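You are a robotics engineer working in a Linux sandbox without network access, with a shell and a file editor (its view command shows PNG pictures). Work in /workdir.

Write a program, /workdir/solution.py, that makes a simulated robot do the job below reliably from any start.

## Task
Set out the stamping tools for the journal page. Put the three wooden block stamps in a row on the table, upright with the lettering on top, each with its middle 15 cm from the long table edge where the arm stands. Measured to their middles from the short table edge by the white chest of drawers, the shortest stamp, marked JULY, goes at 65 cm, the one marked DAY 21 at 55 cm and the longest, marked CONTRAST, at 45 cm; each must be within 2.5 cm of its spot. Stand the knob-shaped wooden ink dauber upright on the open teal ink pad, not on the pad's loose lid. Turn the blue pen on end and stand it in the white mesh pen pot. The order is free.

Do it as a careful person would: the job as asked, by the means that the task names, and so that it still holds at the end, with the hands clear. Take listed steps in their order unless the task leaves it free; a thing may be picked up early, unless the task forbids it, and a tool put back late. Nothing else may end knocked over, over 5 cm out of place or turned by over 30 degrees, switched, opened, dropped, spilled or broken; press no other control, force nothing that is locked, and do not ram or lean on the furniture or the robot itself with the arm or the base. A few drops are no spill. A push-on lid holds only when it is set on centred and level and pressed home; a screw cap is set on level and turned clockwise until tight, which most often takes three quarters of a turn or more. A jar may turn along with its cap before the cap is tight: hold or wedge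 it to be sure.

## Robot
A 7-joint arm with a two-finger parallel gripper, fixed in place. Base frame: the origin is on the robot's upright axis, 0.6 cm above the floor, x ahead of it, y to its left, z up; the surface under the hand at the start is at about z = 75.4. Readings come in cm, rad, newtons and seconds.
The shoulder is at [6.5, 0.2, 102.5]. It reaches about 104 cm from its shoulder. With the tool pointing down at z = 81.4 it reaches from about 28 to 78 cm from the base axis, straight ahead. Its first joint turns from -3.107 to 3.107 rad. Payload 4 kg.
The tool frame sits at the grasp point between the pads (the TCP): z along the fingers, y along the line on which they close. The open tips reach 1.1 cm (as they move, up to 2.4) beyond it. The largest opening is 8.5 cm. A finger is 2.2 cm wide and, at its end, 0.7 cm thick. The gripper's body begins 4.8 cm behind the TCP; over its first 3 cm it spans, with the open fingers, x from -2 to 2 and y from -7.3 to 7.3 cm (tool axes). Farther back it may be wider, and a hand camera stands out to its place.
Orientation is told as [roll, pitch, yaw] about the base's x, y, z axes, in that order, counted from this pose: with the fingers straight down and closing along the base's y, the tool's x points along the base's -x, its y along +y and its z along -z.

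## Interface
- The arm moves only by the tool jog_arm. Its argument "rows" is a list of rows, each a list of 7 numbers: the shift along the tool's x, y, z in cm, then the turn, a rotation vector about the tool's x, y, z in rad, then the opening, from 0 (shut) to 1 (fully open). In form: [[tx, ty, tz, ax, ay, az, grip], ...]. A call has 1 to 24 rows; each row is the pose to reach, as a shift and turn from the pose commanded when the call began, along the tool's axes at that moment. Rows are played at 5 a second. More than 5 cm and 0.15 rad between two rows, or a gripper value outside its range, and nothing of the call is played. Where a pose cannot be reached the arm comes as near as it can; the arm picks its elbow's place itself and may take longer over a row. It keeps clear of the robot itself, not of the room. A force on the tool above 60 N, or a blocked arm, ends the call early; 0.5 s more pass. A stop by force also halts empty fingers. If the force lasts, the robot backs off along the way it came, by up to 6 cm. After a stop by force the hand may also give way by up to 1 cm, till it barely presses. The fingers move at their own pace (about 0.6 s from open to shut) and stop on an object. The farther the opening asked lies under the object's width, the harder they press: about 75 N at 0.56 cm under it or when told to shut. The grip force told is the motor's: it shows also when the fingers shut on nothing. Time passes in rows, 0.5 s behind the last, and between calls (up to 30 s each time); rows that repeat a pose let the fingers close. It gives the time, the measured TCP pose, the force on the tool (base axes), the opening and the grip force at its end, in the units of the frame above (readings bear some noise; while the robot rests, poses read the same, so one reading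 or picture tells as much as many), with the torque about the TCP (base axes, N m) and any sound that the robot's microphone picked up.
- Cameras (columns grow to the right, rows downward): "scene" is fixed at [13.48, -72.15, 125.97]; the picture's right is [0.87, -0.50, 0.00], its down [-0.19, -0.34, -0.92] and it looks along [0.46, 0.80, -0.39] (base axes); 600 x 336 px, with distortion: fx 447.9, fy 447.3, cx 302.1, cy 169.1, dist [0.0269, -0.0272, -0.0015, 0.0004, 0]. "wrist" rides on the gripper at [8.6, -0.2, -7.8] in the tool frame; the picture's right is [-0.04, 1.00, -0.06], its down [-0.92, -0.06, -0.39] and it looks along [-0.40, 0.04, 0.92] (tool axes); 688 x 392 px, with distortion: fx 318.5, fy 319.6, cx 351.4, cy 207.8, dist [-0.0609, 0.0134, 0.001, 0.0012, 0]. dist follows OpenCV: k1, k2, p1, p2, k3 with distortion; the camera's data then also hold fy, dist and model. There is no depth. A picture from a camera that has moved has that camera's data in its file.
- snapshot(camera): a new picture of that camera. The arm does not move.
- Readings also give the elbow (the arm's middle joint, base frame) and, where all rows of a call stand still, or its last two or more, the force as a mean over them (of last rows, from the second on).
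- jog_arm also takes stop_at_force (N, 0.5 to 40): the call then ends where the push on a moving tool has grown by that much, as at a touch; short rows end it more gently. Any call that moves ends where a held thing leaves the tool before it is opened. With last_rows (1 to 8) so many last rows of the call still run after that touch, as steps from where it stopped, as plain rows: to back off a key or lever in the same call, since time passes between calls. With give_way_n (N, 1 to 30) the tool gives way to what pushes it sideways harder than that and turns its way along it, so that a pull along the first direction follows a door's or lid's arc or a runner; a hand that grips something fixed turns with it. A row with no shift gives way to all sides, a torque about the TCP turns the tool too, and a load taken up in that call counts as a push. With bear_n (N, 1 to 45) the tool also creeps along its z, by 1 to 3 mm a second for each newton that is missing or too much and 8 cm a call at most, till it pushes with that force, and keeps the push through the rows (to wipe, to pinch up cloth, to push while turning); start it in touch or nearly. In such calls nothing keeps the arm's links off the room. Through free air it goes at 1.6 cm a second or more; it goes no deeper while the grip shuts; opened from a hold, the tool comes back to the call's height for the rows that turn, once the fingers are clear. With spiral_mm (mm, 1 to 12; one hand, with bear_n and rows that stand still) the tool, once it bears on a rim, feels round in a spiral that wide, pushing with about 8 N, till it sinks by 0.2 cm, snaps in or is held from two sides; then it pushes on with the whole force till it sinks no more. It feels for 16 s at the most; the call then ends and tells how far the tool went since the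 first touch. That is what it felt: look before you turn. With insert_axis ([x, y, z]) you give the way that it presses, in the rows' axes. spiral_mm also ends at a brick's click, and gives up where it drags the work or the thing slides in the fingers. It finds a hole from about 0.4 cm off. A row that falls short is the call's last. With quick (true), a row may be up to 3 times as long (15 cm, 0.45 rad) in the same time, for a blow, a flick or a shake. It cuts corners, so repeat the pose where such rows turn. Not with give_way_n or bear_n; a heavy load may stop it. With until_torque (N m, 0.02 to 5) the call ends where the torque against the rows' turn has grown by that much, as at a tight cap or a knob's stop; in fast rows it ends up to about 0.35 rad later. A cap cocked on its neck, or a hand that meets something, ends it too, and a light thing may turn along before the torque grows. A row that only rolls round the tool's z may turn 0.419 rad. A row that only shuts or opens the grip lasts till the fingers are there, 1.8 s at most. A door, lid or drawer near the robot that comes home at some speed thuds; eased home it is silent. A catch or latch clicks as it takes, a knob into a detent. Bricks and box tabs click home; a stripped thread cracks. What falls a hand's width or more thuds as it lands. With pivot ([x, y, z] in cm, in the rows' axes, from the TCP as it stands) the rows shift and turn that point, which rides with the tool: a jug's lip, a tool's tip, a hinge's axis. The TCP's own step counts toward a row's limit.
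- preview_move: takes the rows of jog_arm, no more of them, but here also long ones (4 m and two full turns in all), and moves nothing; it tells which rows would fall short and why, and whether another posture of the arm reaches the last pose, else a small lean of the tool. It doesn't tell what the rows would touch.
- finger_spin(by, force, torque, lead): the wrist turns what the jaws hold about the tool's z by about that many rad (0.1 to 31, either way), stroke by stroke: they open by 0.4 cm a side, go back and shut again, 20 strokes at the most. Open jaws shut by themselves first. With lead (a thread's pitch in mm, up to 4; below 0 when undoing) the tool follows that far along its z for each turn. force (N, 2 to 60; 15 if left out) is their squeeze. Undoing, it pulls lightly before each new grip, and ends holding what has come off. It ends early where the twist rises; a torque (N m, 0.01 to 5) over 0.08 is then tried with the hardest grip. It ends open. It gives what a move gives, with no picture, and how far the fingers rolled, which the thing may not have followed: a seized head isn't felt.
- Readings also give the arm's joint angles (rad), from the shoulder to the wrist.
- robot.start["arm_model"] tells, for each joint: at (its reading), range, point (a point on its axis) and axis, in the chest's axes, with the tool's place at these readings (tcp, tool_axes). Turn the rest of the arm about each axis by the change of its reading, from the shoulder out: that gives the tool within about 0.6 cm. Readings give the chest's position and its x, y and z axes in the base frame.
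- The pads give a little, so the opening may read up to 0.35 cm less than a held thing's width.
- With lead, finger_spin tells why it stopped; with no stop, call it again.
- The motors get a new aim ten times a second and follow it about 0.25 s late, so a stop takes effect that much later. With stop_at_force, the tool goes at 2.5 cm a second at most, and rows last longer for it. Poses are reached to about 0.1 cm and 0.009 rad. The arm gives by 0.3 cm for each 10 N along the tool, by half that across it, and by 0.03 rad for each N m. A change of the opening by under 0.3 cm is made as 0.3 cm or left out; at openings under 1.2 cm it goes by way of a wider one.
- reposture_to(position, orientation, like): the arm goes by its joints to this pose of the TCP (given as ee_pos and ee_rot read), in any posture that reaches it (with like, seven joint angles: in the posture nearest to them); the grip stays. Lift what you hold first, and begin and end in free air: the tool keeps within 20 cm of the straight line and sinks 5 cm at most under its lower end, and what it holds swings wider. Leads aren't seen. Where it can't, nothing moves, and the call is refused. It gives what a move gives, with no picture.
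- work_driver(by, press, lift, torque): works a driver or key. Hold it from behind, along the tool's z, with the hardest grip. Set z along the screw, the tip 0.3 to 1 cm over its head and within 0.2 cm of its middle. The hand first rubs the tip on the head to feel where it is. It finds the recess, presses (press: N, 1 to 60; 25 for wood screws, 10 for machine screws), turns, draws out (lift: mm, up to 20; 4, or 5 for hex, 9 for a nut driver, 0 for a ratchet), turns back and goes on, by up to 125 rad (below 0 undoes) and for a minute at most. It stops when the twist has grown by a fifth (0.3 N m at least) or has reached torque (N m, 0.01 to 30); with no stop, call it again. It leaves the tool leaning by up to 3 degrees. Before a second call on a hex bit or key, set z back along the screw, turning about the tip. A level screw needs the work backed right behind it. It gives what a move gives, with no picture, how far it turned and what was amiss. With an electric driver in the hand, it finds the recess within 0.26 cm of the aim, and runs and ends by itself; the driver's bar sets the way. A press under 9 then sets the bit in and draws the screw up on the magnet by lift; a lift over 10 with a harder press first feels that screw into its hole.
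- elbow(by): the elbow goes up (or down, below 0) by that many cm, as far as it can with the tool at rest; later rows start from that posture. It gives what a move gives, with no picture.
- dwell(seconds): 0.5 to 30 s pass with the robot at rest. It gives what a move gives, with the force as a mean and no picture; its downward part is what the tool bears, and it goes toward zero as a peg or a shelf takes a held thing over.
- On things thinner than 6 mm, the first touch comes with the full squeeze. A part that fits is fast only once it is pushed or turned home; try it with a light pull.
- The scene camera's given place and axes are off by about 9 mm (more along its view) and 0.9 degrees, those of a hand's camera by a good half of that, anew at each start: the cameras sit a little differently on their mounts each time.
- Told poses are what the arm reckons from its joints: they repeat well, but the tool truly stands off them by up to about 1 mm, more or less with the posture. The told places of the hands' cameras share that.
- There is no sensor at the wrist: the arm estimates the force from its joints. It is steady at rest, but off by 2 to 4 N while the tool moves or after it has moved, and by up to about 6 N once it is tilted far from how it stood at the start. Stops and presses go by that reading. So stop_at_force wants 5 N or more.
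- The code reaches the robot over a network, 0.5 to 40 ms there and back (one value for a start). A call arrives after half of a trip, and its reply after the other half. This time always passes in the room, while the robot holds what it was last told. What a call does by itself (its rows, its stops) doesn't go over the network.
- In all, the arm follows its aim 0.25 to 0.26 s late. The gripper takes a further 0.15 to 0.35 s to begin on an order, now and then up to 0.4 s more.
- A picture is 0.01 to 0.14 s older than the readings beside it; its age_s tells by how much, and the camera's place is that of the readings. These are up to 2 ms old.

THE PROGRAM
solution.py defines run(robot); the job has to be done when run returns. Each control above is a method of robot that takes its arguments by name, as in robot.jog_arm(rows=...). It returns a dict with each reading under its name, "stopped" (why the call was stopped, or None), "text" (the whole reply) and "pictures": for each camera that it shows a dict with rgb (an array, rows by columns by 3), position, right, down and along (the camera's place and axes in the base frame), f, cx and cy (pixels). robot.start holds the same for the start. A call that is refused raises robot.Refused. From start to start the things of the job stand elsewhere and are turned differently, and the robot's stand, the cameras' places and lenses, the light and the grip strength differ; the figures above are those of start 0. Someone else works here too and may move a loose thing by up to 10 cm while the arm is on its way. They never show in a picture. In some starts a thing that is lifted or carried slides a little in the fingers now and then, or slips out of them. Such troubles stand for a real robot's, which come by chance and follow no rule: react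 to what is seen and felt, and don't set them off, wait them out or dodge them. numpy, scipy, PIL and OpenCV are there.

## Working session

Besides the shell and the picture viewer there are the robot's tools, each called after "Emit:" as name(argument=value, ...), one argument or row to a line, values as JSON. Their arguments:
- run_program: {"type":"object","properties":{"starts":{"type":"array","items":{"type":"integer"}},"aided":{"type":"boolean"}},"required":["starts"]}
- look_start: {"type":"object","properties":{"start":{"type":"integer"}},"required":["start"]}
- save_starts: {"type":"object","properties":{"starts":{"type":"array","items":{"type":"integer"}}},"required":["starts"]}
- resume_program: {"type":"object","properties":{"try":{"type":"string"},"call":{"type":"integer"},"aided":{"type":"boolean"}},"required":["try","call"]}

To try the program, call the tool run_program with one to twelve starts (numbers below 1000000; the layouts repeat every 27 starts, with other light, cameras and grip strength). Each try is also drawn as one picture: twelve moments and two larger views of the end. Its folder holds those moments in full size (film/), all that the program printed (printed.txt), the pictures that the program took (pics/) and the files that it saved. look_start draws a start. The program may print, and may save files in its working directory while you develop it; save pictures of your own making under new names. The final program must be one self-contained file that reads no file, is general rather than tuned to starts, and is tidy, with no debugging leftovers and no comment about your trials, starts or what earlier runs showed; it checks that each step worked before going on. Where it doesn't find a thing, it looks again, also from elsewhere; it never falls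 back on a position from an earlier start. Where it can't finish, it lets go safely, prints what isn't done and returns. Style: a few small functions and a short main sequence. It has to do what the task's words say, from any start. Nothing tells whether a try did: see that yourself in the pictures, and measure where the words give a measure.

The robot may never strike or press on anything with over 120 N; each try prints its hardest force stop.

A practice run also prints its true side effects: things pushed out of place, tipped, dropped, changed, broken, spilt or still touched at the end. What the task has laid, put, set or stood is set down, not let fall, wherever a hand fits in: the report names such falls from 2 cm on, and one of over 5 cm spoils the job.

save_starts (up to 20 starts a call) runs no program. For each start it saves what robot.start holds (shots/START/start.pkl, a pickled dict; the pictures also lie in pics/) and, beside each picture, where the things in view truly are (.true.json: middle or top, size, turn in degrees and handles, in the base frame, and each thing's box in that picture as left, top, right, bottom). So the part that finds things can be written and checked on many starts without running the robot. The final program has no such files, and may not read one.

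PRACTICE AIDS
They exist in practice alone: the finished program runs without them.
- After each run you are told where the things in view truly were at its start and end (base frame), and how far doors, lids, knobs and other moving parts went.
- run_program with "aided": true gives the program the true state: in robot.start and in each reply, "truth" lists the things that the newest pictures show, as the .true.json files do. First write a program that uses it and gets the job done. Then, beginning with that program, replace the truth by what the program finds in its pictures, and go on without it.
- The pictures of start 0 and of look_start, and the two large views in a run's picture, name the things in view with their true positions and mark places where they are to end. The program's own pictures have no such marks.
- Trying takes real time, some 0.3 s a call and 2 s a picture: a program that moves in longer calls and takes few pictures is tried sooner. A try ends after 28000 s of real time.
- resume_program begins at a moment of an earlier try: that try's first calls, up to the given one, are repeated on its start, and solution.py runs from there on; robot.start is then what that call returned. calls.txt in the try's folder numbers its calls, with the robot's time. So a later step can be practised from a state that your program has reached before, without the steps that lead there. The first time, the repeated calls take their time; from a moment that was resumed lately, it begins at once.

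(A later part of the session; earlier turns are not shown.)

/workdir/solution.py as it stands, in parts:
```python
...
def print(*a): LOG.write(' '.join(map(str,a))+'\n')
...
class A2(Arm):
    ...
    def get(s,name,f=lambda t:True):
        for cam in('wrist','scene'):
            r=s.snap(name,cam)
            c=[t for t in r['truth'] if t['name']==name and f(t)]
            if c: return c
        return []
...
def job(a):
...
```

View /workdir/dev/m.png

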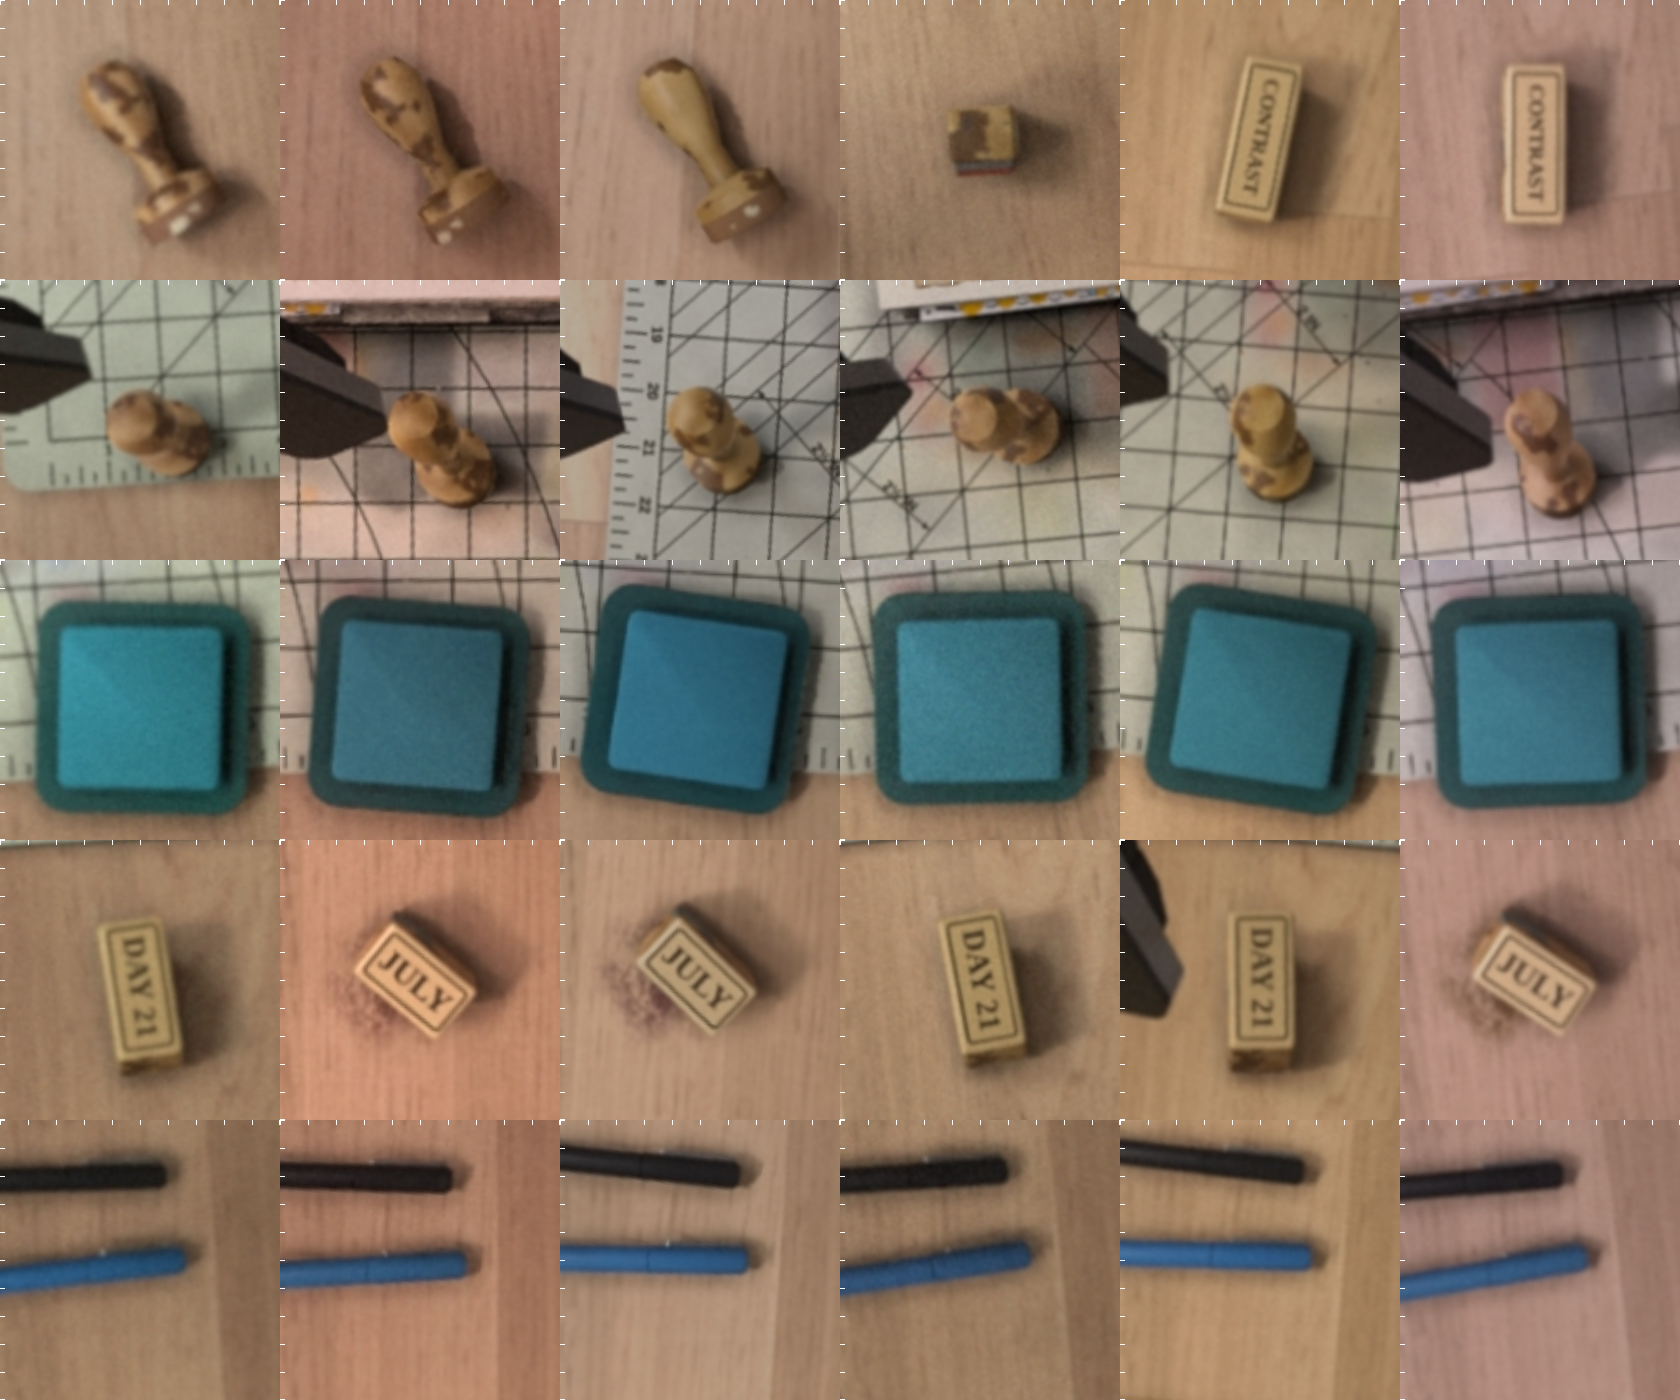

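```bash
cd /workdir; cat > src/10_head.py <<'E'
"""Set out the stamping tools: dauber on the ink pad, stamps in a row, blue pen in the pot.

Lengths are in cm and angles in rad. x and y are the base frame's; z counts from the table top.
A hand pose is a TCP position, a heading (the way that the hand's camera side faces) and a lean
(of the fingers, from straight down towards the heading).
"""
from collections import namedtuple
from itertools import combinations, product

import cv2
import numpy as np
from scipy import ndimage
from scipy.optimize import least_squares
from scipy.spatial import cKDTree
from scipy.spatial.transform import Rotation

UP = np.array([0.0, 0.0, 1.0])
QUARTER = np.pi / 2

# The robot.
ROUGH_TABLE_Z = 75.4
SHOULDER = np.array([6.0, 0.0, 102.5])
UPPER_ARM, FOREARM, HAND = 42.1, 31.4, 31.0
FINGERS_DOWN = np.diag([-1.0, 1.0, -1.0])
FULL_OPENING = 8.5
CAMERA = np.array([8.2, 0.0, -7.8])
VIEW_LEAN = 0.27  # At this lean the middle of the view past the fingers points straight down.
TOUCH_FORCE = 7.0

# The things.
STAMP_SIZES = {"CONTRAST": (5.8, 2.2, 2.5), "DAY 21": (5.0, 2.4, 2.5), "JULY": (4.0, 2.4, 2.5)}
FRAME_INSET = 0.24
DAUBER_PROFILE = np.array([(0, 1.55), (1.3, 1.6), (1.5, 0.8), (2.3, 0.6), (3.4, 0.8), (4.6, 1.1),
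                           (5.4, 1.17), (6.1, 1.0), (6.6, 0.55)])  # Height and radius.
DAUBER_HEIGHT, DAUBER_FOOT, KNOB_HEIGHT, KNOB_WIDTH = 6.6, 3.2, 5.3, 2.35
PEN_LENGTH, PEN_WIDTH, CAP_LENGTH = 13.3, 0.95, 3.5
POT_RADIUS, POT_HEIGHT, POT_FLOOR = 3.85, 9.7, 0.45
FELT_SIDE, FELT_HEIGHT = 5.8, 1.65

# The job.
FROM_LONG_EDGE = 15.0
FROM_SHORT_EDGE = {"CONTRAST": 45.0, "DAY 21": 55.0, "JULY": 65.0}
JOBS = ("dauber", "DAY 21", "CONTRAST", "JULY", "pen")

Pose = namedtuple("Pose", "tcp heading lean")
# size: along the yaw, across it and in height, as the thing lies; top: the way its own top points.
Thing = namedtuple("Thing", "name centre yaw size top")
Plan = namedtuple("Plan", "pick place width opening")


class Setback(Exception):
    """A step did not work; the text says why."""
E
cat > src/20_arm.py <<'E'


# ---------------------------------------------------------------- geometry

def wrap(angle):
    return (angle + np.pi) % (2 * np.pi) - np.pi


def level(angle):
    """The level unit vector, or vectors, at this angle."""
    return np.stack([np.cos(angle), np.sin(angle), np.zeros_like(angle)], axis=-1)


def spin(angle):
    return Rotation.from_euler("z", angle).as_matrix()


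def bearing(point):
    return np.arctan2(point[1] - SHOULDER[1], point[0] - SHOULDER[0])


def apart(a, b):
    """The distance between points as seen from above."""
    return np.linalg.norm((np.asarray(a) - b)[..., :2], axis=-1)


def grid(*axes):
    return np.stack(np.meshgrid(*axes, indexing="ij"), axis=-1).reshape(-1, len(axes))


def box_points(box, spacing=0.8):
    return grid(*(np.linspace(a, b, 2 + int(abs(b - a) / spacing)) for a, b in box))


def tool_axes(heading, lean, roll=0.0):
    return Rotation.from_euler("ZXY", [heading, roll, -lean]).as_matrix() * [1, -1, -1]


def tip_reach(opening):
    """How far the fingertips stand out beyond the TCP."""
    return 2.4 - 1.3 * (opening / FULL_OPENING) ** 2.5


def finger_boxes(opening):
    """Boxes, in tool axes, round the pads, knuckles and linkage of both fingers."""
    half, tip = opening / 2, tip_reach(opening)
    return [box for s in (-1, 1) for box in (
        ((-1.1, 1.1), (s * half, s * (half + 0.7)), (tip - 2.0, tip)),
        ((-1.1, 1.1), (s * half, s * (half + 1.4)), (tip - 3.8, tip - 2.0)),
        ((-1.6, 1.6), (s * half, s * (half + 2.6)), (tip - 6.0, tip - 3.8)),
        ((-2.0, 2.0), (s * 1.0, s * (6.2 + half / 4)), (-7.8, tip - 6.0)))]


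def hand_points(opening):
    """Points, in tool axes, that fill the fingers, the wrist and the camera."""
    bulk = [((-4.5, 4.5), (-5, 5), (-34, -10)), ((2, 11), (-2.5, 2.5), (-12, -6.2))]
    return np.vstack([box_points(box) for box in finger_boxes(opening)]
                     + [box_points(box, 1.8) for box in bulk])


# ---------------------------------------------------------------- the arm

class Arm:
    """Moves the hand and takes its pictures."""

    def __init__(self, robot):
        self.robot, self.state = robot, robot.start
        self.table_z, self.mount, self.asked = ROUGH_TABLE_Z, np.zeros(6), FULL_OPENING

    @property
    def tcp(self):
        return np.array(self.state["ee_pos"]) - self.table_z * UP

    @property
    def axes(self):
        return Rotation.from_euler("xyz", self.state["ee_rot"]).as_matrix() @ FINGERS_DOWN

    @property
    def pose(self):
        axes = self.axes
        return Pose(self.tcp, np.arctan2(axes[0, 1], -axes[1, 1]), np.arctan2(axes[2, 0], -axes[2, 2]))

    @property
    def holding(self):
        return self.state["finger_force"] > 5 and self.state["opening"] > self.asked + 0.3

    def reaches(self, pose, lift=0.0):
        """Whether the pose, so much higher, suits the arm with its elbow up and forward."""
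        fingers = level(pose.heading) * np.sin(pose.lean) - UP * np.cos(pose.lean)
        wrist = pose.tcp + (self.table_z + lift) * UP - HAND * fingers
        span = np.linalg.norm(wrist - SHOULDER)
        if not 26 < span < 72.3 or abs(wrap(pose.heading - bearing(wrist))) > 2.3:
            return False
        rise = (np.arcsin((wrist - SHOULDER)[2] / span)
                + np.arccos((UPPER_ARM ** 2 + span ** 2 - FOREARM ** 2) / (2 * UPPER_ARM * span)))
        elbow = SHOULDER + UPPER_ARM * (np.cos(rise) * level(bearing(wrist)) + np.sin(rise) * UP)
        return rise < 1.5 and np.arccos(np.clip((wrist - elbow) @ fingers / FOREARM, -1, 1)) < 1.9

    def steps(self, poses, stride):
        """Short steps, as positions and axes, through the poses on arcs round the shoulder."""
        def polar(pose, roll=0.0):
            turn = bearing(pose.tcp)
            return np.array([apart(pose.tcp, SHOULDER), turn, pose.tcp[2],
                             turn + wrap(pose.heading - turn), pose.lean, roll])
        knots = [polar(self.pose, -np.arcsin(self.axes[2, 1]))] + [polar(pose) for pose in poses]
        for a, b in zip(knots, knots[1:]):
            way = np.linalg.norm((b - a)[:3] * [1, max(a[0], b[0]), 1])
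            count = int(max(way / stride, np.linalg.norm((b - a)[3:]) / 0.1)) + 1
            for radius, turn, z, *angles in np.linspace(a, b, count + 1)[1:]:
                yield SHOULDER * [1, 1, 0] + radius * level(turn) + z * UP, tool_axes(*angles)

    def follow(self, poses, stride=4.0, **guard):
        """Move through the poses; False if the move was stopped or fell short."""
        steps = list(self.steps(poses, stride))
        for first in range(0, len(steps), 24):
            part, tcp, axes = steps[first:first + 24], self.tcp, self.axes
            rows = [[*(axes.T @ (p - tcp)), *Rotation.from_matrix(axes.T @ a).as_rotvec(),
                     self.asked / FULL_OPENING] for p, a in part]
            self.state = self.robot.jog_arm(rows=np.array(rows).tolist(), **guard)
            twist = Rotation.from_matrix(self.axes.T @ part[-1][1]).magnitude()
            if self.state["stopped"] or np.linalg.norm(self.tcp - part[-1][0]) > 0.9 or twist > 0.04:
                return False
        return True

    def rise(self, by, stride=2.0, **guard):
        return self.follow([self.pose._replace(tcp=self.tcp + by * UP)], stride, **guard)

    def touch_down(self, pose, sure_below):
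        """Sink towards the pose till something is felt; a touch higher up has to repeat itself."""
        for _ in range(5):
            before = self.tcp[2]
            if self.follow([pose], 0.22, stop_at_force=TOUCH_FORCE):
                return False
            if self.tcp[2] < sure_below or before - self.tcp[2] < 0.2:
                break
        return bool(self.state["stopped"])

    def jaws(self, opening):
        self.asked = float(np.clip(opening, 0, FULL_OPENING))
        self.state = self.robot.jog_arm(rows=[[0, 0, 0, 0, 0, 0, self.asked / FULL_OPENING]] * 3)

    @property
    def twisted(self):
        joints = self.state["joint angles"]
        return max(abs(joints[2]) / 1.0, abs(joints[4]) / 1.7, abs(joints[6]) / 2.0) > 1

    def untwist(self):
        """Bring the arm, high over the table, into its plain posture with the camera outward."""
        self.rise(max(0.0, 27 - self.tcp[2]), 4.0)
        for turn, radius in product((np.clip(bearing(self.tcp), -0.6, 0.6), 0.0, 0.3), (48, 42, 54)):
            tcp = SHOULDER * [1, 1, 0] + radius * level(turn) + (self.table_z + 28) * UP
            angles = Rotation.from_matrix(tool_axes(turn, 0.2) @ FINGERS_DOWN).as_euler("xyz")
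            try:
                self.state = self.robot.reposture_to(position=tcp.tolist(), orientation=angles.tolist(),
                                                     like=[float(turn), 0.3, 0, 1.5, 0, 1.1, 0])
                return
            except self.robot.Refused:
                continue

    def view(self):
        picture = self.robot.snapshot(camera="wrist")["pictures"]["wrist"]
        fingers = [grid(*box) @ self.axes.T + self.tcp for box in finger_boxes(self.state["opening"])]
        return View(picture, self.table_z, self.mount, fingers)

    def viewpoint(self, spot, height, heading):
        """A pose that shows the spot from this camera height, as straight from above as can be."""
        for lean in sorted(np.arange(-0.25, 0.9, 0.04), key=lambda lean: abs(lean - VIEW_LEAN)):
            eye = spot * [1, 1, 0] + height * (UP + np.tan(VIEW_LEAN - lean) * level(heading))
            pose = Pose(eye - tool_axes(heading, lean) @ CAMERA, heading, lean)
            if self.reaches(pose):
                return pose
        return None
E
cat > src/30_view.py <<'E'


# ---------------------------------------------------------------- pictures and depth

class View:
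    """An undistorted picture of the hand's camera, with the maps that the searches use."""

    def __init__(self, picture, table_z, mount, fingers):
        self.told_eye = np.array(picture["position"], float)
        self.told_axes = np.array([picture[key] for key in ("right", "down", "along")], float).T
        self.lens = np.array([[picture["f"], 0, picture["cx"]],
                              [0, picture.get("fy", picture["f"]), picture["cy"]], [0, 0, 1]])
        self.locate(table_z, mount)
        dist, raw = np.array(picture.get("dist", np.zeros(5)), float), np.float32(picture["rgb"])
        rgb = cv2.undistort(raw, self.lens, dist)
        inside = cv2.undistort(np.ones_like(raw[..., 0]), self.lens, dist) > 0.99
        self.free = cv2.erode(np.uint8(inside), np.ones((9, 9)), borderValue=0)
        for corners in fingers:
            hull = cv2.convexHull(np.int32(self.pixels(corners)))
            cv2.fillConvexPoly(self.free, hull, 0)
            cv2.polylines(self.free, [hull], True, 0, 20 if mount.any() else 50)
        self.tone = np.log(cv2.GaussianBlur(rgb, (0, 0), 0.9) / np.median(rgb) + 0.1)
        self.detail = self.tone - cv2.GaussianBlur(self.tone, (0, 0), 2.8)
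        dx, dy = (cv2.Sobel(self.tone, -1, *order) / 8 for order in ((1, 0), (0, 1)))
        xx, yy, xy = (dx * dx).sum(2), (dy * dy).sum(2), (dx * dy).sum(2)
        self.contrast = np.sqrt(xx + yy)
        self.slant = np.dstack([yy - xx, -2 * xy]) / (xx + yy + 0.04 ** 2)[..., None]
        self.edges = cv2.Canny(np.int16(dx * 1000), np.int16(dy * 1000), 16, 24, L2gradient=True) > 0
        red, green, blue = np.moveaxis(self.tone, 2, 0)
        self.blue = np.float32((blue - red > 0.35) & (green - red > 0.17)) * self.free
        self.red = red + blue - 2 * green - np.median(red + blue - 2 * green)

    def locate(self, table_z, mount):
        self.eye = self.told_eye - table_z * UP + self.told_axes @ mount[:3]
        self.axes = self.told_axes @ Rotation.from_rotvec(mount[3:]).as_matrix()

    def pixels(self, points):
        seen = (points - self.eye) @ (self.axes @ self.lens.T)
        return seen[..., :2] / np.maximum(seen[..., 2:], 0.1)

    def rays(self, pixels):
        return np.c_[pixels, np.ones(len(pixels))] @ np.linalg.inv(self.lens).T @ self.axes.T

    def points(self, pixels, height):
        rays = self.rays(pixels)
        return self.eye + rays * ((height - self.eye[2]) / rays[:, 2])[:, None]

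    def homography(self, height):
        return self.lens @ self.axes.T @ np.c_[np.eye(3)[:, :2], height * UP - self.eye]

    def at(self, layer, points):
        """The named map's channels where the points show; NaN where they don't."""
        pixels = self.pixels(points).reshape(-1, 2)
        count = len(pixels)
        pixels = np.resize(np.float32(pixels), (count // 1000 + 1, min(count, 1000), 2))
        values = cv2.remap(getattr(self, layer), pixels, None, cv2.INTER_LINEAR)
        values[cv2.remap(self.free, pixels, None, cv2.INTER_NEAREST) == 0] = np.nan
        return values.reshape(pixels.size // 2, -1)[:count].reshape(*points.shape[:-1], -1)


def mean_seen(values, axis=0, least=1):
    """The mean of the values that are not NaN; it fades where fewer than `least` are left."""
    values = np.asarray(values)
    return np.nansum(values, axis) / np.maximum(np.isfinite(values).sum(axis), least)


def sheet(centre, reach, cell):
    """A level square of points round the centre, as rows (x) by columns (y) by 3."""
    ticks = np.arange(-reach, reach + cell / 2, cell)
    return (grid(ticks, ticks, [0.0]) + centre).reshape(len(ticks), len(ticks), 3)


def nearest_views(views, point, count=4):
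    showing = [view for view in views if np.isfinite(view.at("red", point[None])).all()]
    return sorted(showing, key=lambda view: apart(view.eye, point))[:count]


def table_matches(a, b, half=16, search=14, cell=0.18):
    """Pairs of table points, as reckoned from views a and b, that show the same patch."""
    middle = np.mean([view.points(view.lens[None, :2, 2], 0.0)[0] for view in (a, b)], axis=0)
    points, wide = sheet(middle, 36, cell), half + search
    first, second = (view.at("detail", points).sum(2) for view in (a, b))
    for i, j in product(range(wide, len(points) - wide, 28), repeat=2):
        patch = first[i - half:i + half + 1, j - half:j + half + 1]
        area = second[i - wide:i + wide + 1, j - wide:j + wide + 1]
        if np.isfinite(patch.sum() + area.sum()):
            match = cv2.matchTemplate(area, patch, cv2.TM_CCOEFF_NORMED)
            _, best, _, (x, y) = cv2.minMaxLoc(cv2.resize(match, None, None, 5, 5, cv2.INTER_CUBIC))
            if best > 0.6:
                yield points[i, j], points[i, j] + cell * np.r_[(np.array([y, x]) - 2) / 5 - search, 0]


def fit_mount(views, table_z):
    """The shift and turn of the camera on its bracket that make the views agree on the table."""
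    sights = [[(view.told_eye - table_z * UP, view.told_axes, (point - view.eye) @ view.axes)
               for view, point in zip(pair, match)]
              for pair in combinations(views, 2) if apart(pair[0].eye, pair[1].eye) < 42
              for match in table_matches(*pair)]
    if len(sights) < 30:
        raise Setback("the pictures show too little of the table")
    eyes, axes, rays = (np.array([[one[k] for one in two] for two in sights]) for k in range(3))

    def gaps(mount):
        starts = eyes + axes @ mount[:3]
        ways = np.einsum("nkij,nkj->nki", axes @ Rotation.from_rotvec(mount[3:]).as_matrix(), rays)
        hits = starts[..., :2] - ways[..., :2] * starts[..., 2:] / ways[..., 2:]
        return (hits[:, 0] - hits[:, 1]).ravel()
    rough = least_squares(gaps, np.zeros(6), loss="cauchy", f_scale=0.5).x
    return least_squares(gaps, rough, loss="cauchy", f_scale=0.08).x


def raised_edges(view, others):
    """Points of this view's edges that the other views put above the table."""
    strong = view.contrast > 0.45 * cv2.dilate(view.contrast, np.ones((9, 9)))
    pixels = np.argwhere(view.edges & strong & (view.free > 0))[:30000, ::-1]
    sources = [np.where(other.free[..., None] > 0, other.detail, np.float32(99)) for other in others]

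    def agreement(pixels, heights):
        patches = np.float32(pixels[:, None] + grid(*[np.arange(-3, 4, 1.5)] * 2))
        own = cv2.remap(view.detail, patches, None, cv2.INTER_LINEAR)
        power = np.einsum("nij,nij->n", own, own) + 0.007
        scores = np.zeros((len(heights), len(others), len(pixels)), np.float32)
        for (i, height), (k, other) in product(enumerate(heights), enumerate(others)):
            warp = other.homography(height) @ np.linalg.inv(view.homography(height))
            seen = cv2.remap(sources[k], cv2.perspectiveTransform(patches, warp), None, cv2.INTER_LINEAR)
            scores[i, k] = 2 * np.einsum("nij,nij->n", own, seen) / (power + np.einsum("nij,nij->n", seen, seen))
        return -np.sort(-scores.clip(0), axis=1)

    if len(pixels):
        pixels = pixels[agreement(pixels, (-0.2, 0.0, 0.15, 0.3))[:, :2].mean(1).max(0) < 0.9]
    if not len(pixels):
        return np.zeros((0, 3))
    pixels = pixels[::1 + len(pixels) // 7000]
    above, base = view.eye[2], max(np.linalg.norm(other.eye - view.eye) for other in others)
    heights = above - 1 / np.arange(1 / (above + 0.6), 1 / (above - 15), 1.4 / (base * view.lens[0, 0]))
    scores = agreement(pixels, heights)
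    best = (scores[:, :2].mean(1) + 0.15 * scores[:, 2:].sum(1) + 0.08 * (heights < 0.5)[:, None]).argmax(0)
    good = (scores[best, :2, np.arange(len(pixels))].mean(1) > 0.72) & (heights[best] > 0.8)
    return view.points(pixels[good], heights[best[good]])


def raised_points(views):
    """Points above the table on which at least two views agree."""
    parts = [raised_edges(view, sorted(views, key=lambda other: apart(other.eye, view.eye))[1:5])
             for view in views]
    points = np.vstack([part[cKDTree(np.vstack(parts[:i] + parts[i + 1:])).query(part)[0] < 0.25]
                        for i, part in enumerate(parts)])
    return points[cKDTree(points).query(points, [8])[0][:, 0] < 0.5]
E
cat > src/40_find.py <<'E'


# ---------------------------------------------------------------- finding things

def table_edge(views, origin, angles, offsets, stretch):
    """The angle of the inward normal and the offset along it of the clearest edge at table height."""
    for _ in range(2):
        scores = []
        for angle in angles:
            line = origin + offsets[:, None, None] * level(angle) + stretch[:, None] * level(angle + QUARTER)
            bands = line + np.array([-0.35, 0.35, 1.05])[:, None, None, None] * level(angle)
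            jumps = np.linalg.norm(np.diff([view.at("tone", bands) for view in views], axis=1), axis=-1)
            clear = np.minimum(jumps[:, 0], 0.5) - np.minimum(jumps[:, 1], 0.5)
            scores.append(ndimage.uniform_filter1d(mean_seen(clear, least=2).mean(1), 3))
        i, j = np.unravel_index(np.argmax(scores), np.shape(scores))
        angle, offset = angles[i], offsets[j]
        angles, offsets = angle + np.linspace(-0.012, 0.012, 13), offset + np.linspace(-1, 1, 15)
    if np.max(scores) < 0.08:
        raise Setback("an edge of the table is not to be seen")
    return angle, offset


def table_corner(views):
    """The corner between the arm's long edge and the drawers' short edge, and the table's yaw."""
    yaw, ahead = table_edge(views, np.zeros(3), np.arange(-0.3, 0.3, 0.01),
                            np.arange(8, 40, 0.3), np.arange(-40, 41, 2.5))
    on_edge = ahead * level(yaw)
    angle, aside = table_edge(views, on_edge, yaw + QUARTER + np.array([-0.008, 0, 0.008]),
                              np.arange(-85, -15, 0.3), np.arange(-55, -2, 2.0))
    return on_edge + aside * level(angle), yaw


def trace(corners, spacing=0.3):
    """Short strokes, as starts and ends, round a closed polygon."""
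    corners = np.asarray(corners, float)
    points = np.vstack([np.linspace(a, b, 1 + int(np.linalg.norm(b - a) / spacing), endpoint=False)
                        for a, b in zip(corners, np.roll(corners, -1, axis=0))])
    return np.stack([points, np.roll(points, -1, axis=0)])


def ring(radius, height, count=24):
    return radius * level(np.arange(count) * 2 * np.pi / count) + height * UP


def top_face(size, inset=0.0):
    x, y = size[0] / 2 - inset, size[1] / 2 - inset
    return trace([(sx * x, sy * y, size[2] / 2) for sx, sy in ((1, 1), (-1, 1), (-1, -1), (1, -1))])


def outline(thing):
    """The strokes that bound a stamp or the dauber from above, about its centre at no yaw."""
    if thing.name != "dauber":
        return top_face(thing.size)
    half = DAUBER_HEIGHT / 2
    if thing.top[2] > 0.5:
        return np.hstack([trace(ring(DAUBER_FOOT / 2, 0.9 - half), 1), trace(ring(KNOB_WIDTH / 2, 5.4 - half), 1)])
    along, radius = DAUBER_PROFILE.T
    side = np.c_[along - half, radius, 0.08 - 0.1 * along]
    return trace(np.vstack([side, side[::-1] * [1, -1, 1]]), 0.4)


def on_edges(view, strokes):
    """How well each stroke runs along an edge of the picture, from -1 to 1."""
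    way = view.pixels(strokes[1]) - view.pixels(strokes[0])
    twice = 2 * np.arctan2(way[..., 1], way[..., 0])
    slant = view.at("slant", strokes.mean(0))
    return slant[..., 0] * np.cos(twice) + slant[..., 1] * np.sin(twice)


def on_ink(view, strokes):
    """How well each stroke lies on a thin dark line, from -1 to 1."""
    return np.tanh(-view.at("detail", strokes.mean(0)).mean(-1) / 0.08)


def support(views, strokes, placings, measure):
    """The mean measure of the strokes at each placing (x, y, z, yaw)."""
    placed = np.einsum("pij,esj->epsi", spin(placings[:, 3:]), strokes) + placings[:, None, :3]
    return mean_seen([measure(view, placed) for view in views], (0, 2), strokes.shape[1] * len(views) / 2)


def align(views, thing, strokes, measure, reach, yaws, depth=0.25):
    """The thing shifted and turned so that the strokes fit the views best, and how well they do."""
    shifts = np.linspace(-reach, reach, 1 + 2 * int(np.ceil(reach / 0.25)))
    placings = np.r_[thing.centre, thing.yaw] + grid(shifts, shifts, [0.0], yaws)
    for scale in (1, 1, 0.6, 0.3, 0.15):
        best = placings[support(views, strokes, placings, measure).argmax()]
        placings = best + scale * grid(*[(0, -1, 1)] * 4) * [0.12, 0.12, depth, 0.06]
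    return thing._replace(centre=best[:3], yaw=best[3]), support(views, strokes, best[None], measure)[0]


def rubber_side(views, stamp):
    """The way that a stamp's red rubber faces and how red it shows there."""
    def redness(points):
        return mean_seen([view.at("red", points)[:, 0].clip(0, 0.6) for view in views], (0, 1))
    face = grid(*[np.linspace(-0.35, 0.35, 7)] * 2, [0.5]) * stamp.size @ spin(stamp.yaw).T + stamp.centre
    if redness(face) > 0.3:
        return UP, redness(face)
    sides = []
    for k in range(4):
        band = grid([0.42, 0.5], np.linspace(-0.4, 0.4, 9), np.linspace(-0.4, 0.5, 5)) @ spin(k * QUARTER).T
        sides.append(redness(band * stamp.size @ spin(stamp.yaw).T + stamp.centre))
    return level(stamp.yaw + np.argmax(sides) * QUARTER), max(sides)


def stamp_guesses(views, points, height):
    """Stamps that might explain a heap of points of this height, each with its score."""
    face = points[abs(points[:, 2] - height) < 0.45]
    (x, y), sides, degrees = cv2.minAreaRect(np.float32(face[:, :2]))
    yaw, yaws = np.radians(degrees) + QUARTER * (sides[1] > sides[0]), np.linspace(-0.2, 0.2, 5)
    for name, size in STAMP_SIZES.items():
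        on_end = max(sides) < 3.2 and -0.5 < height - size[0] < 0.7
        if on_end:
            size, yaws = (2.4, 2.4, size[0]), np.arange(0, QUARTER, 0.13)
        elif not (1.8 < height < 5.6 and abs(max(sides) - size[0]) < 1.3 and 1.3 < min(sides) < 3.6):
            continue
        stamp = Thing(name, np.array([x, y, height - size[2] / 2]), yaw, np.array(size), UP)
        lettered, frame = align(views, stamp, top_face(size, FRAME_INSET), on_ink, 0.5, yaws, 0.1)
        tipped, edges = align(views, stamp, top_face(size), on_edges, 0.7, yaws, 0.1)
        rubber, redness = rubber_side(views, tipped)
        yield lettered, ("frame", frame, sides)
        yield tipped._replace(top=-rubber), ("edges", edges, redness)


def dauber_guesses(views, points, height):
    """The dauber, standing or lying, where it might explain a heap of points, with its score."""
    middle = (points.min(0) + points.max(0)) / 2 * [1, 1, 0]
    if height > 4.2:
        size = np.array([DAUBER_FOOT, DAUBER_FOOT, DAUBER_HEIGHT])
        for floor in (0.15, FELT_HEIGHT):
            dauber = Thing("dauber", middle + (floor + size[2] / 2) * UP, 0.0, size, UP)
            yield align(views, dauber, outline(dauber), on_edges, 1.5, [0.0])
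    if height < 5.6:
        size = np.array([DAUBER_HEIGHT, DAUBER_FOOT, DAUBER_FOOT])
        dauber = Thing("dauber", middle + max(1.7, height - 1.2) * UP, 0.0, size, level(0.0))
        dauber, score = align(views, dauber, outline(dauber), on_edges, 2.5, np.arange(0, 6.28, 0.2))
        yield dauber._replace(top=level(dauber.yaw)), score


def heaps(points, cell=0.3):
    """The groups of points that hang together as seen from above."""
    cells = np.int32((points[:, :2] - points[:, :2].min(0, initial=0)) / cell)
    filled = np.zeros(cells.max(0, initial=0) + 1, np.uint8)
    filled[tuple(cells.T)] = 1
    labels = cv2.connectedComponents(cv2.dilate(filled, np.ones((3, 3))))[1][tuple(cells.T)]
    return [points[labels == label] for label in np.unique(labels)]
E
cat > dev/wrap.py <<'E'


# ---- dev wrapper
import pickle as _pk, time as _time
_LOG = open('notes.txt', 'w', buffering=1); _REC = []; _SEEN = {}; _TRUTH = {}
def note(*a): _LOG.write(' '.join(map(str, a)) + '\n')
np.set_printoptions(precision=2, suppress=True, linewidth=200)
class _Spy:
    def __init__(s, robot): s.r = robot; s.start = robot.start; s.Refused = robot.Refused; s.n = 0; s.truth = robot.start.get('truth', []); s.keep()
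    def keep(s):
        for t in s.truth:
            if 'size' in t: _TRUTH[(t['name'], t['size'][0])] = t
            if t['name'] in ('rubber stamp', 'ink dauber', 'pen pot', 'teal ink pad', 'fineliner pen'):
                k = (t['name'], t['size'][0], *t['centre'], t['yaw'], t['tilt'])
                if k not in _SEEN: _SEEN[k] = 1; note('        TRUE', *k)
    def __getattr__(s, name):
        def call(**kw):
            s.n += 1
            try: r = getattr(s.r, name)(**kw)
            except s.r.Refused as e: note(f'    #{s.n} {name} REFUSED', e); raise
            if 'clock' in r:
                extra = [x[:110] for x in r['text'].split('\n') if not x.startswith(('clock', 'ee_', 'ft_', 'moment', 'opening', 'finger_f', 'joint', 'elbow', 'chest', 'mean f'))]
                note(f"    #{s.n} {name[:3]} t{r['clock']} p{r['ee_pos']} f{r['ft_force']} o{r['opening']} ff{r['finger_force']} j{np.round(r['joint angles'], 1).tolist()}", extra or '')
            s.truth = r.get('truth', []); s.keep()
            return r
        return call
_vinit = View.__init__
def _init(self, picture, table_z, mount, fingers):
    _vinit(self, picture, table_z, mount, fingers)
    pic = dict(picture); pic['rgb'] = cv2.imencode('.png', np.asarray(picture['rgb']))[1]
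    _REC.append(dict(args=(pic, table_z, mount, fingers), tag=_TAG[0], truth=_SPY[0].truth)); self.index = len(_REC) - 1
View.__init__ = _init
_TAG = ['survey']; _SPY = [None]
_run = run
def run(robot):
    _SPY[0] = _Spy(robot)
    try: _run(_SPY[0])
    finally: _pk.dump(dict(views=_REC, truth=_TRUTH), open('log.pkl', 'wb')); note('cpu', _time.process_time())
E
cat > dev/collect2.py <<'E'
def run(robot):
    arm=Arm(robot); rng=np.random.default_rng(int(robot.start['pictures']['wrist']['f']*10))
    arm.untwist(); views=[]
    for k,(radius,count,a,b) in enumerate(((30,6,-1.0,0.8),(48,7,0.75,-0.9),(65,8,-0.8,0.65),(80,7,0.55,-0.55))):
        for i,turn in enumerate(np.linspace(a,b,count)):
            pose=arm.viewpoint(SHOULDER+(radius+3*(-1)**i)*level(turn),40,turn); note('VP',radius,pose)
            if pose and arm.follow([pose]): views.append(arm.view())
    T=_TRUTH[('craft table front strip',120.0)]; z=arm.table_z=T['top'][2]; th=np.radians(T['yaw']+90)
    arm.mount=fit_mount(views,z); note(arm.mount)
    u,v=level(th),level(th+QUARTER); O=np.array(T['top'])-12.8*u-85*v-z*UP
    def C(*k): return np.array(_TRUTH[k]['centre'])-z*UP
    def close(c,tag):
        _TAG[0]=tag; c=c+np.r_[rng.normal(0,1.5,2),0]; h=bearing(c)
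        arm.rise(max(0,18-arm.tcp[2])); arm.jaws(8.5)
        if arm.twisted: arm.untwist()
        for i,j in((0,0),(-4,-5),(3.5,-7),(4.5,5),(-3,7)):
            arm.follow([arm.viewpoint(c+i*level(h)+j*level(h+QUARTER),28,h)]); arm.view()
    close(O+50*u+38*v,'stamps'); close(C('ink dauber',3.2),'dauber'); close(C('teal ink pad',7.9),'pad'); close(O+36*u+47*v,'pen'); close(C('pen pot',8.0),'pot')
    def carry(g,w,h,l,g2,h2,l2,tag,gap=0.45):
        _TAG[0]=tag; arm.jaws(w+2.6 if w>1 else 2.6); tip=tip_reach(w)
        p=g-(tip-1.2)*tool_axes(h,l)[:,2]; p[2]=max(p[2],gap+tip*np.cos(l)+1.1*abs(np.sin(l))); rel=tool_axes(h,l).T@(g-p); q=g2-tool_axes(h2,l2)@rel
        note('CARRY',tag,arm.reaches(Pose(p,h,l)),arm.reaches(Pose(q,h2,l2)))
        arm.follow([Pose(p*[1,1,0]+14*UP,h,l),Pose(p+3.5*UP,h,l)]); arm.view(); arm.follow([Pose(p,h,l)],1); arm.view(); arm.jaws(w-1.3)
        H=26 if w<1 else 11
        arm.follow([Pose(p*[1,1,0]+H*UP,h,l),Pose(q*[1,1,0]+H*UP,h2,l2),Pose(q+2*UP,h2,l2)],3); arm.touch_down(Pose(q-UP,h2,l2),q[2]+0.4); robot.snapshot(camera='scene'); arm.jaws(w+2.2); arm.rise(8)
    def stamp(L): return C('rubber stamp',L),np.radians(_TRUTH[('rubber stamp',L)]['yaw'])
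    def lean(c,h): return [l for l in np.arange(-0.3,1,0.05) if arm.reaches(Pose(c,h,l),11)][0]
    side=(5.8,5.0)[rng.integers(2)]; (c1,y1),(c3,y3)=stamp(side),stamp(4.0)
    s1=O+20*u+62*v+1.2*UP; s3=O+20*u+48*v+2*UP
    l=lean(c3,y3); carry(c3+0.6*level(y3),2.4,y3,l,s3+0.8*UP,-1.2,min(1.35,l+1.4),'c1')
    l=lean(c1,y1+QUARTER); carry(c1,side,y1+QUARTER,l,s1,-1.0+rng.uniform(-.2,.2),1.15,'c2')
    close(s3,'end'); close(s1,'side')
    c=C('ink dauber',3.2); s4=O+18*u+78*v
    mode=rng.integers(3)
    if mode==0: carry(c+2*UP,2.35,bearing(c),lean(c,bearing(c))+0.2,s4+5.3*UP,0,lean(c,bearing(c))+0.2,'c3'); close(s4,'ontable')
    if mode==1:
        pad=C('teal ink pad',7.9); carry(c+2*UP,2.35,bearing(c),0.5,pad+6*UP,bearing(pad),0.5,'c3'); close(pad,'onpad')
    else:
        c=C('ink dauber',3.2); s5=O+38*u+63*v+1.6*UP if mode==2 else s4+1.4*UP
        carry(c+2*UP,2.35,bearing(c),lean(c,bearing(c)),s5,-0.7,1.15,'c4'); close(s5,'lying')
    _TAG[0]='x'; arm.rise(max(0,18-arm.tcp[2])); arm.follow([arm.viewpoint(O+36*u+47*v,28,0.0)]); arm.view()
    t=min([t for t in robot.truth if t['name']=='fineliner pen'],key=lambda t:np.array(t['centre'])@v); h=np.radians(t['yaw']-90); c=np.array(t['centre'])-z*UP
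    pot=C('pen pot',8.0)*[1,1,0]
    h2=[bearing(pot)+d for d in(-1.3,-1.0,-0.7) if arm.reaches(Pose(pot+12*UP,bearing(pot)+d,1.57))][0]
    carry(c+5.65*level(h),0.95,h,0,pot+12.4*UP,h2,QUARTER,'c5',0.12); close(pot,'inpot')
E
cat src/[1-4]*.py dev/collect2.py dev/wrap.py > solution.py; python3 -c "
exec(open('solution.py').read())
R=tool_axes(0.7,1.2,0.1); print(np.arctan2(R[0,1],-R[1,1]),np.arctan2(R[2,0],-R[2,2]),-np.arcsin(R[2,1]), tool_axes(0,0.3)[:,2])"; rm -f notes.txt
```

```text
0.7 1.2000000000000002 0.09999999999999995 [ 0.3   0.   -0.96]
```

Emit:
run_program(
  starts=[18],
  aided=true,
)

```text
start 18: the program ran to its end; ended at 258 s after 218 calls; force stops 0; side effects: stamp day tipped; stamp july tipped; picture: runs/008_start18/film.png
truly, at the start (base frame, cm): rubber stamp middle [72.6, -27.1, 77.2], turned -40.0 degrees; craft table front strip top [35.6, 30.6, 76.0], turned -90.0 degrees; rubber stamp middle [73.9, -4.1, 77.2], turned -85.0 degrees; rubber stamp middle [74.5, -13.6, 77.2], turned -97.0 degrees; ink dauber middle [76.4, 13.8, 79.6], turned 22.0 degrees; teal ink pad middle [85.8, 5.3, 77.0], turned 176.0 degrees; fineliner pen middle [59.7, -6.1, 76.4], turned 93.0 degrees; pen pot middle [30.7, -38.2, 80.9], turned -85.0 degrees; chipboard tag middle [53.8, -15.5, 76.0], turned -121.0 degrees; chipboard tag middle [61.6, -26.7, 76.0], turned -89.0 degrees; fineliner pen middle [59.1, -2.5, 76.4], turned 88.0 degrees; sheet music scrap middle [59.6, -38.2, 76.0], its own corners [[53.6, -33.5, 76.0], [53.6, -43.0, 76.0], [65.7, -42.8, 76.0], [65.6, -33.4, 76.0]], 100% lying open
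truly, at the end (base frame, cm): rubber stamp middle [42.4, -5.4, 78.0], turned -69.0 degrees; craft table front strip top [35.6, 30.6, 76.0], turned -90.0 degrees; rubber stamp middle [42.5, 8.5, 77.2], turned -158.0 degrees; rubber stamp middle [74.5, -13.6, 77.2], turned -97.0 degrees; ink dauber middle [85.8, 5.3, 81.0], turned 15.0 degrees; teal ink pad middle [85.8, 5.3, 77.0], turned 176.0 degrees; fineliner pen middle [30.7, -38.1, 82.6], turned -41.0 degrees; pen pot middle [30.7, -38.2, 80.9], turned -85.0 degrees; pen cap middle [30.8, -38.2, 88.0], turned -41.0 degrees; chipboard tag middle [53.8, -15.5, 76.0], turned -121.0 degrees; chipboard tag middle [61.6, -26.7, 76.0], turned -89.0 degrees; sheet music scrap middle [59.6, -38.2, 76.0], its own corners [[53.6, -33.5, 76.0], [53.6, -43.0, 76.0], [65.7, -42.8, 76.0], [65.6, -33.4, 76.0]], 100% lying open; fineliner pen middle [59.1, -2.5, 76.4], turned 88.0 degrees; pen cap middle [64.5, -2.5, 76.4], turned 88.0 degrees
truly, parts that move: journal cover turns from 180 (shut) to 0 (open) degrees: 0.1 at the start, 0.1 to 0.1 on the way, 0.1 at the end; white paint lid turns from 0 (shut) to 150 (open) degrees: -0 at the start, -0 to -0 on the way, -0 at the end; orange paint lid turns from 0 (shut) to 150 (open) degrees: -0 at the start, -0 to -0 on the way, -0 at the end; blue paint lid turns from 0 (shut) to 150 (open) degrees: 125 at the start, 125 to 125 on the way, 125 at the end; mint paint lid turns from 0 (shut) to 150 (open) degrees: -0 at the start, -0 to -0 on the way, -0 at the end; teal paint lid turns from 0 (shut) to 150 (open) degrees: -0 at the start, -0 to -0 on the way, -0 at the end; yellow paint lid turns from 0 (shut) to 150 (open) degrees: -0 at the start, -0 to -0 on the way,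 -0 at the end; heat tool switch turns from -12 (shut) to 12 (open) degrees: -12 at the start, -12 to -12 on the way, -12 at the end
```

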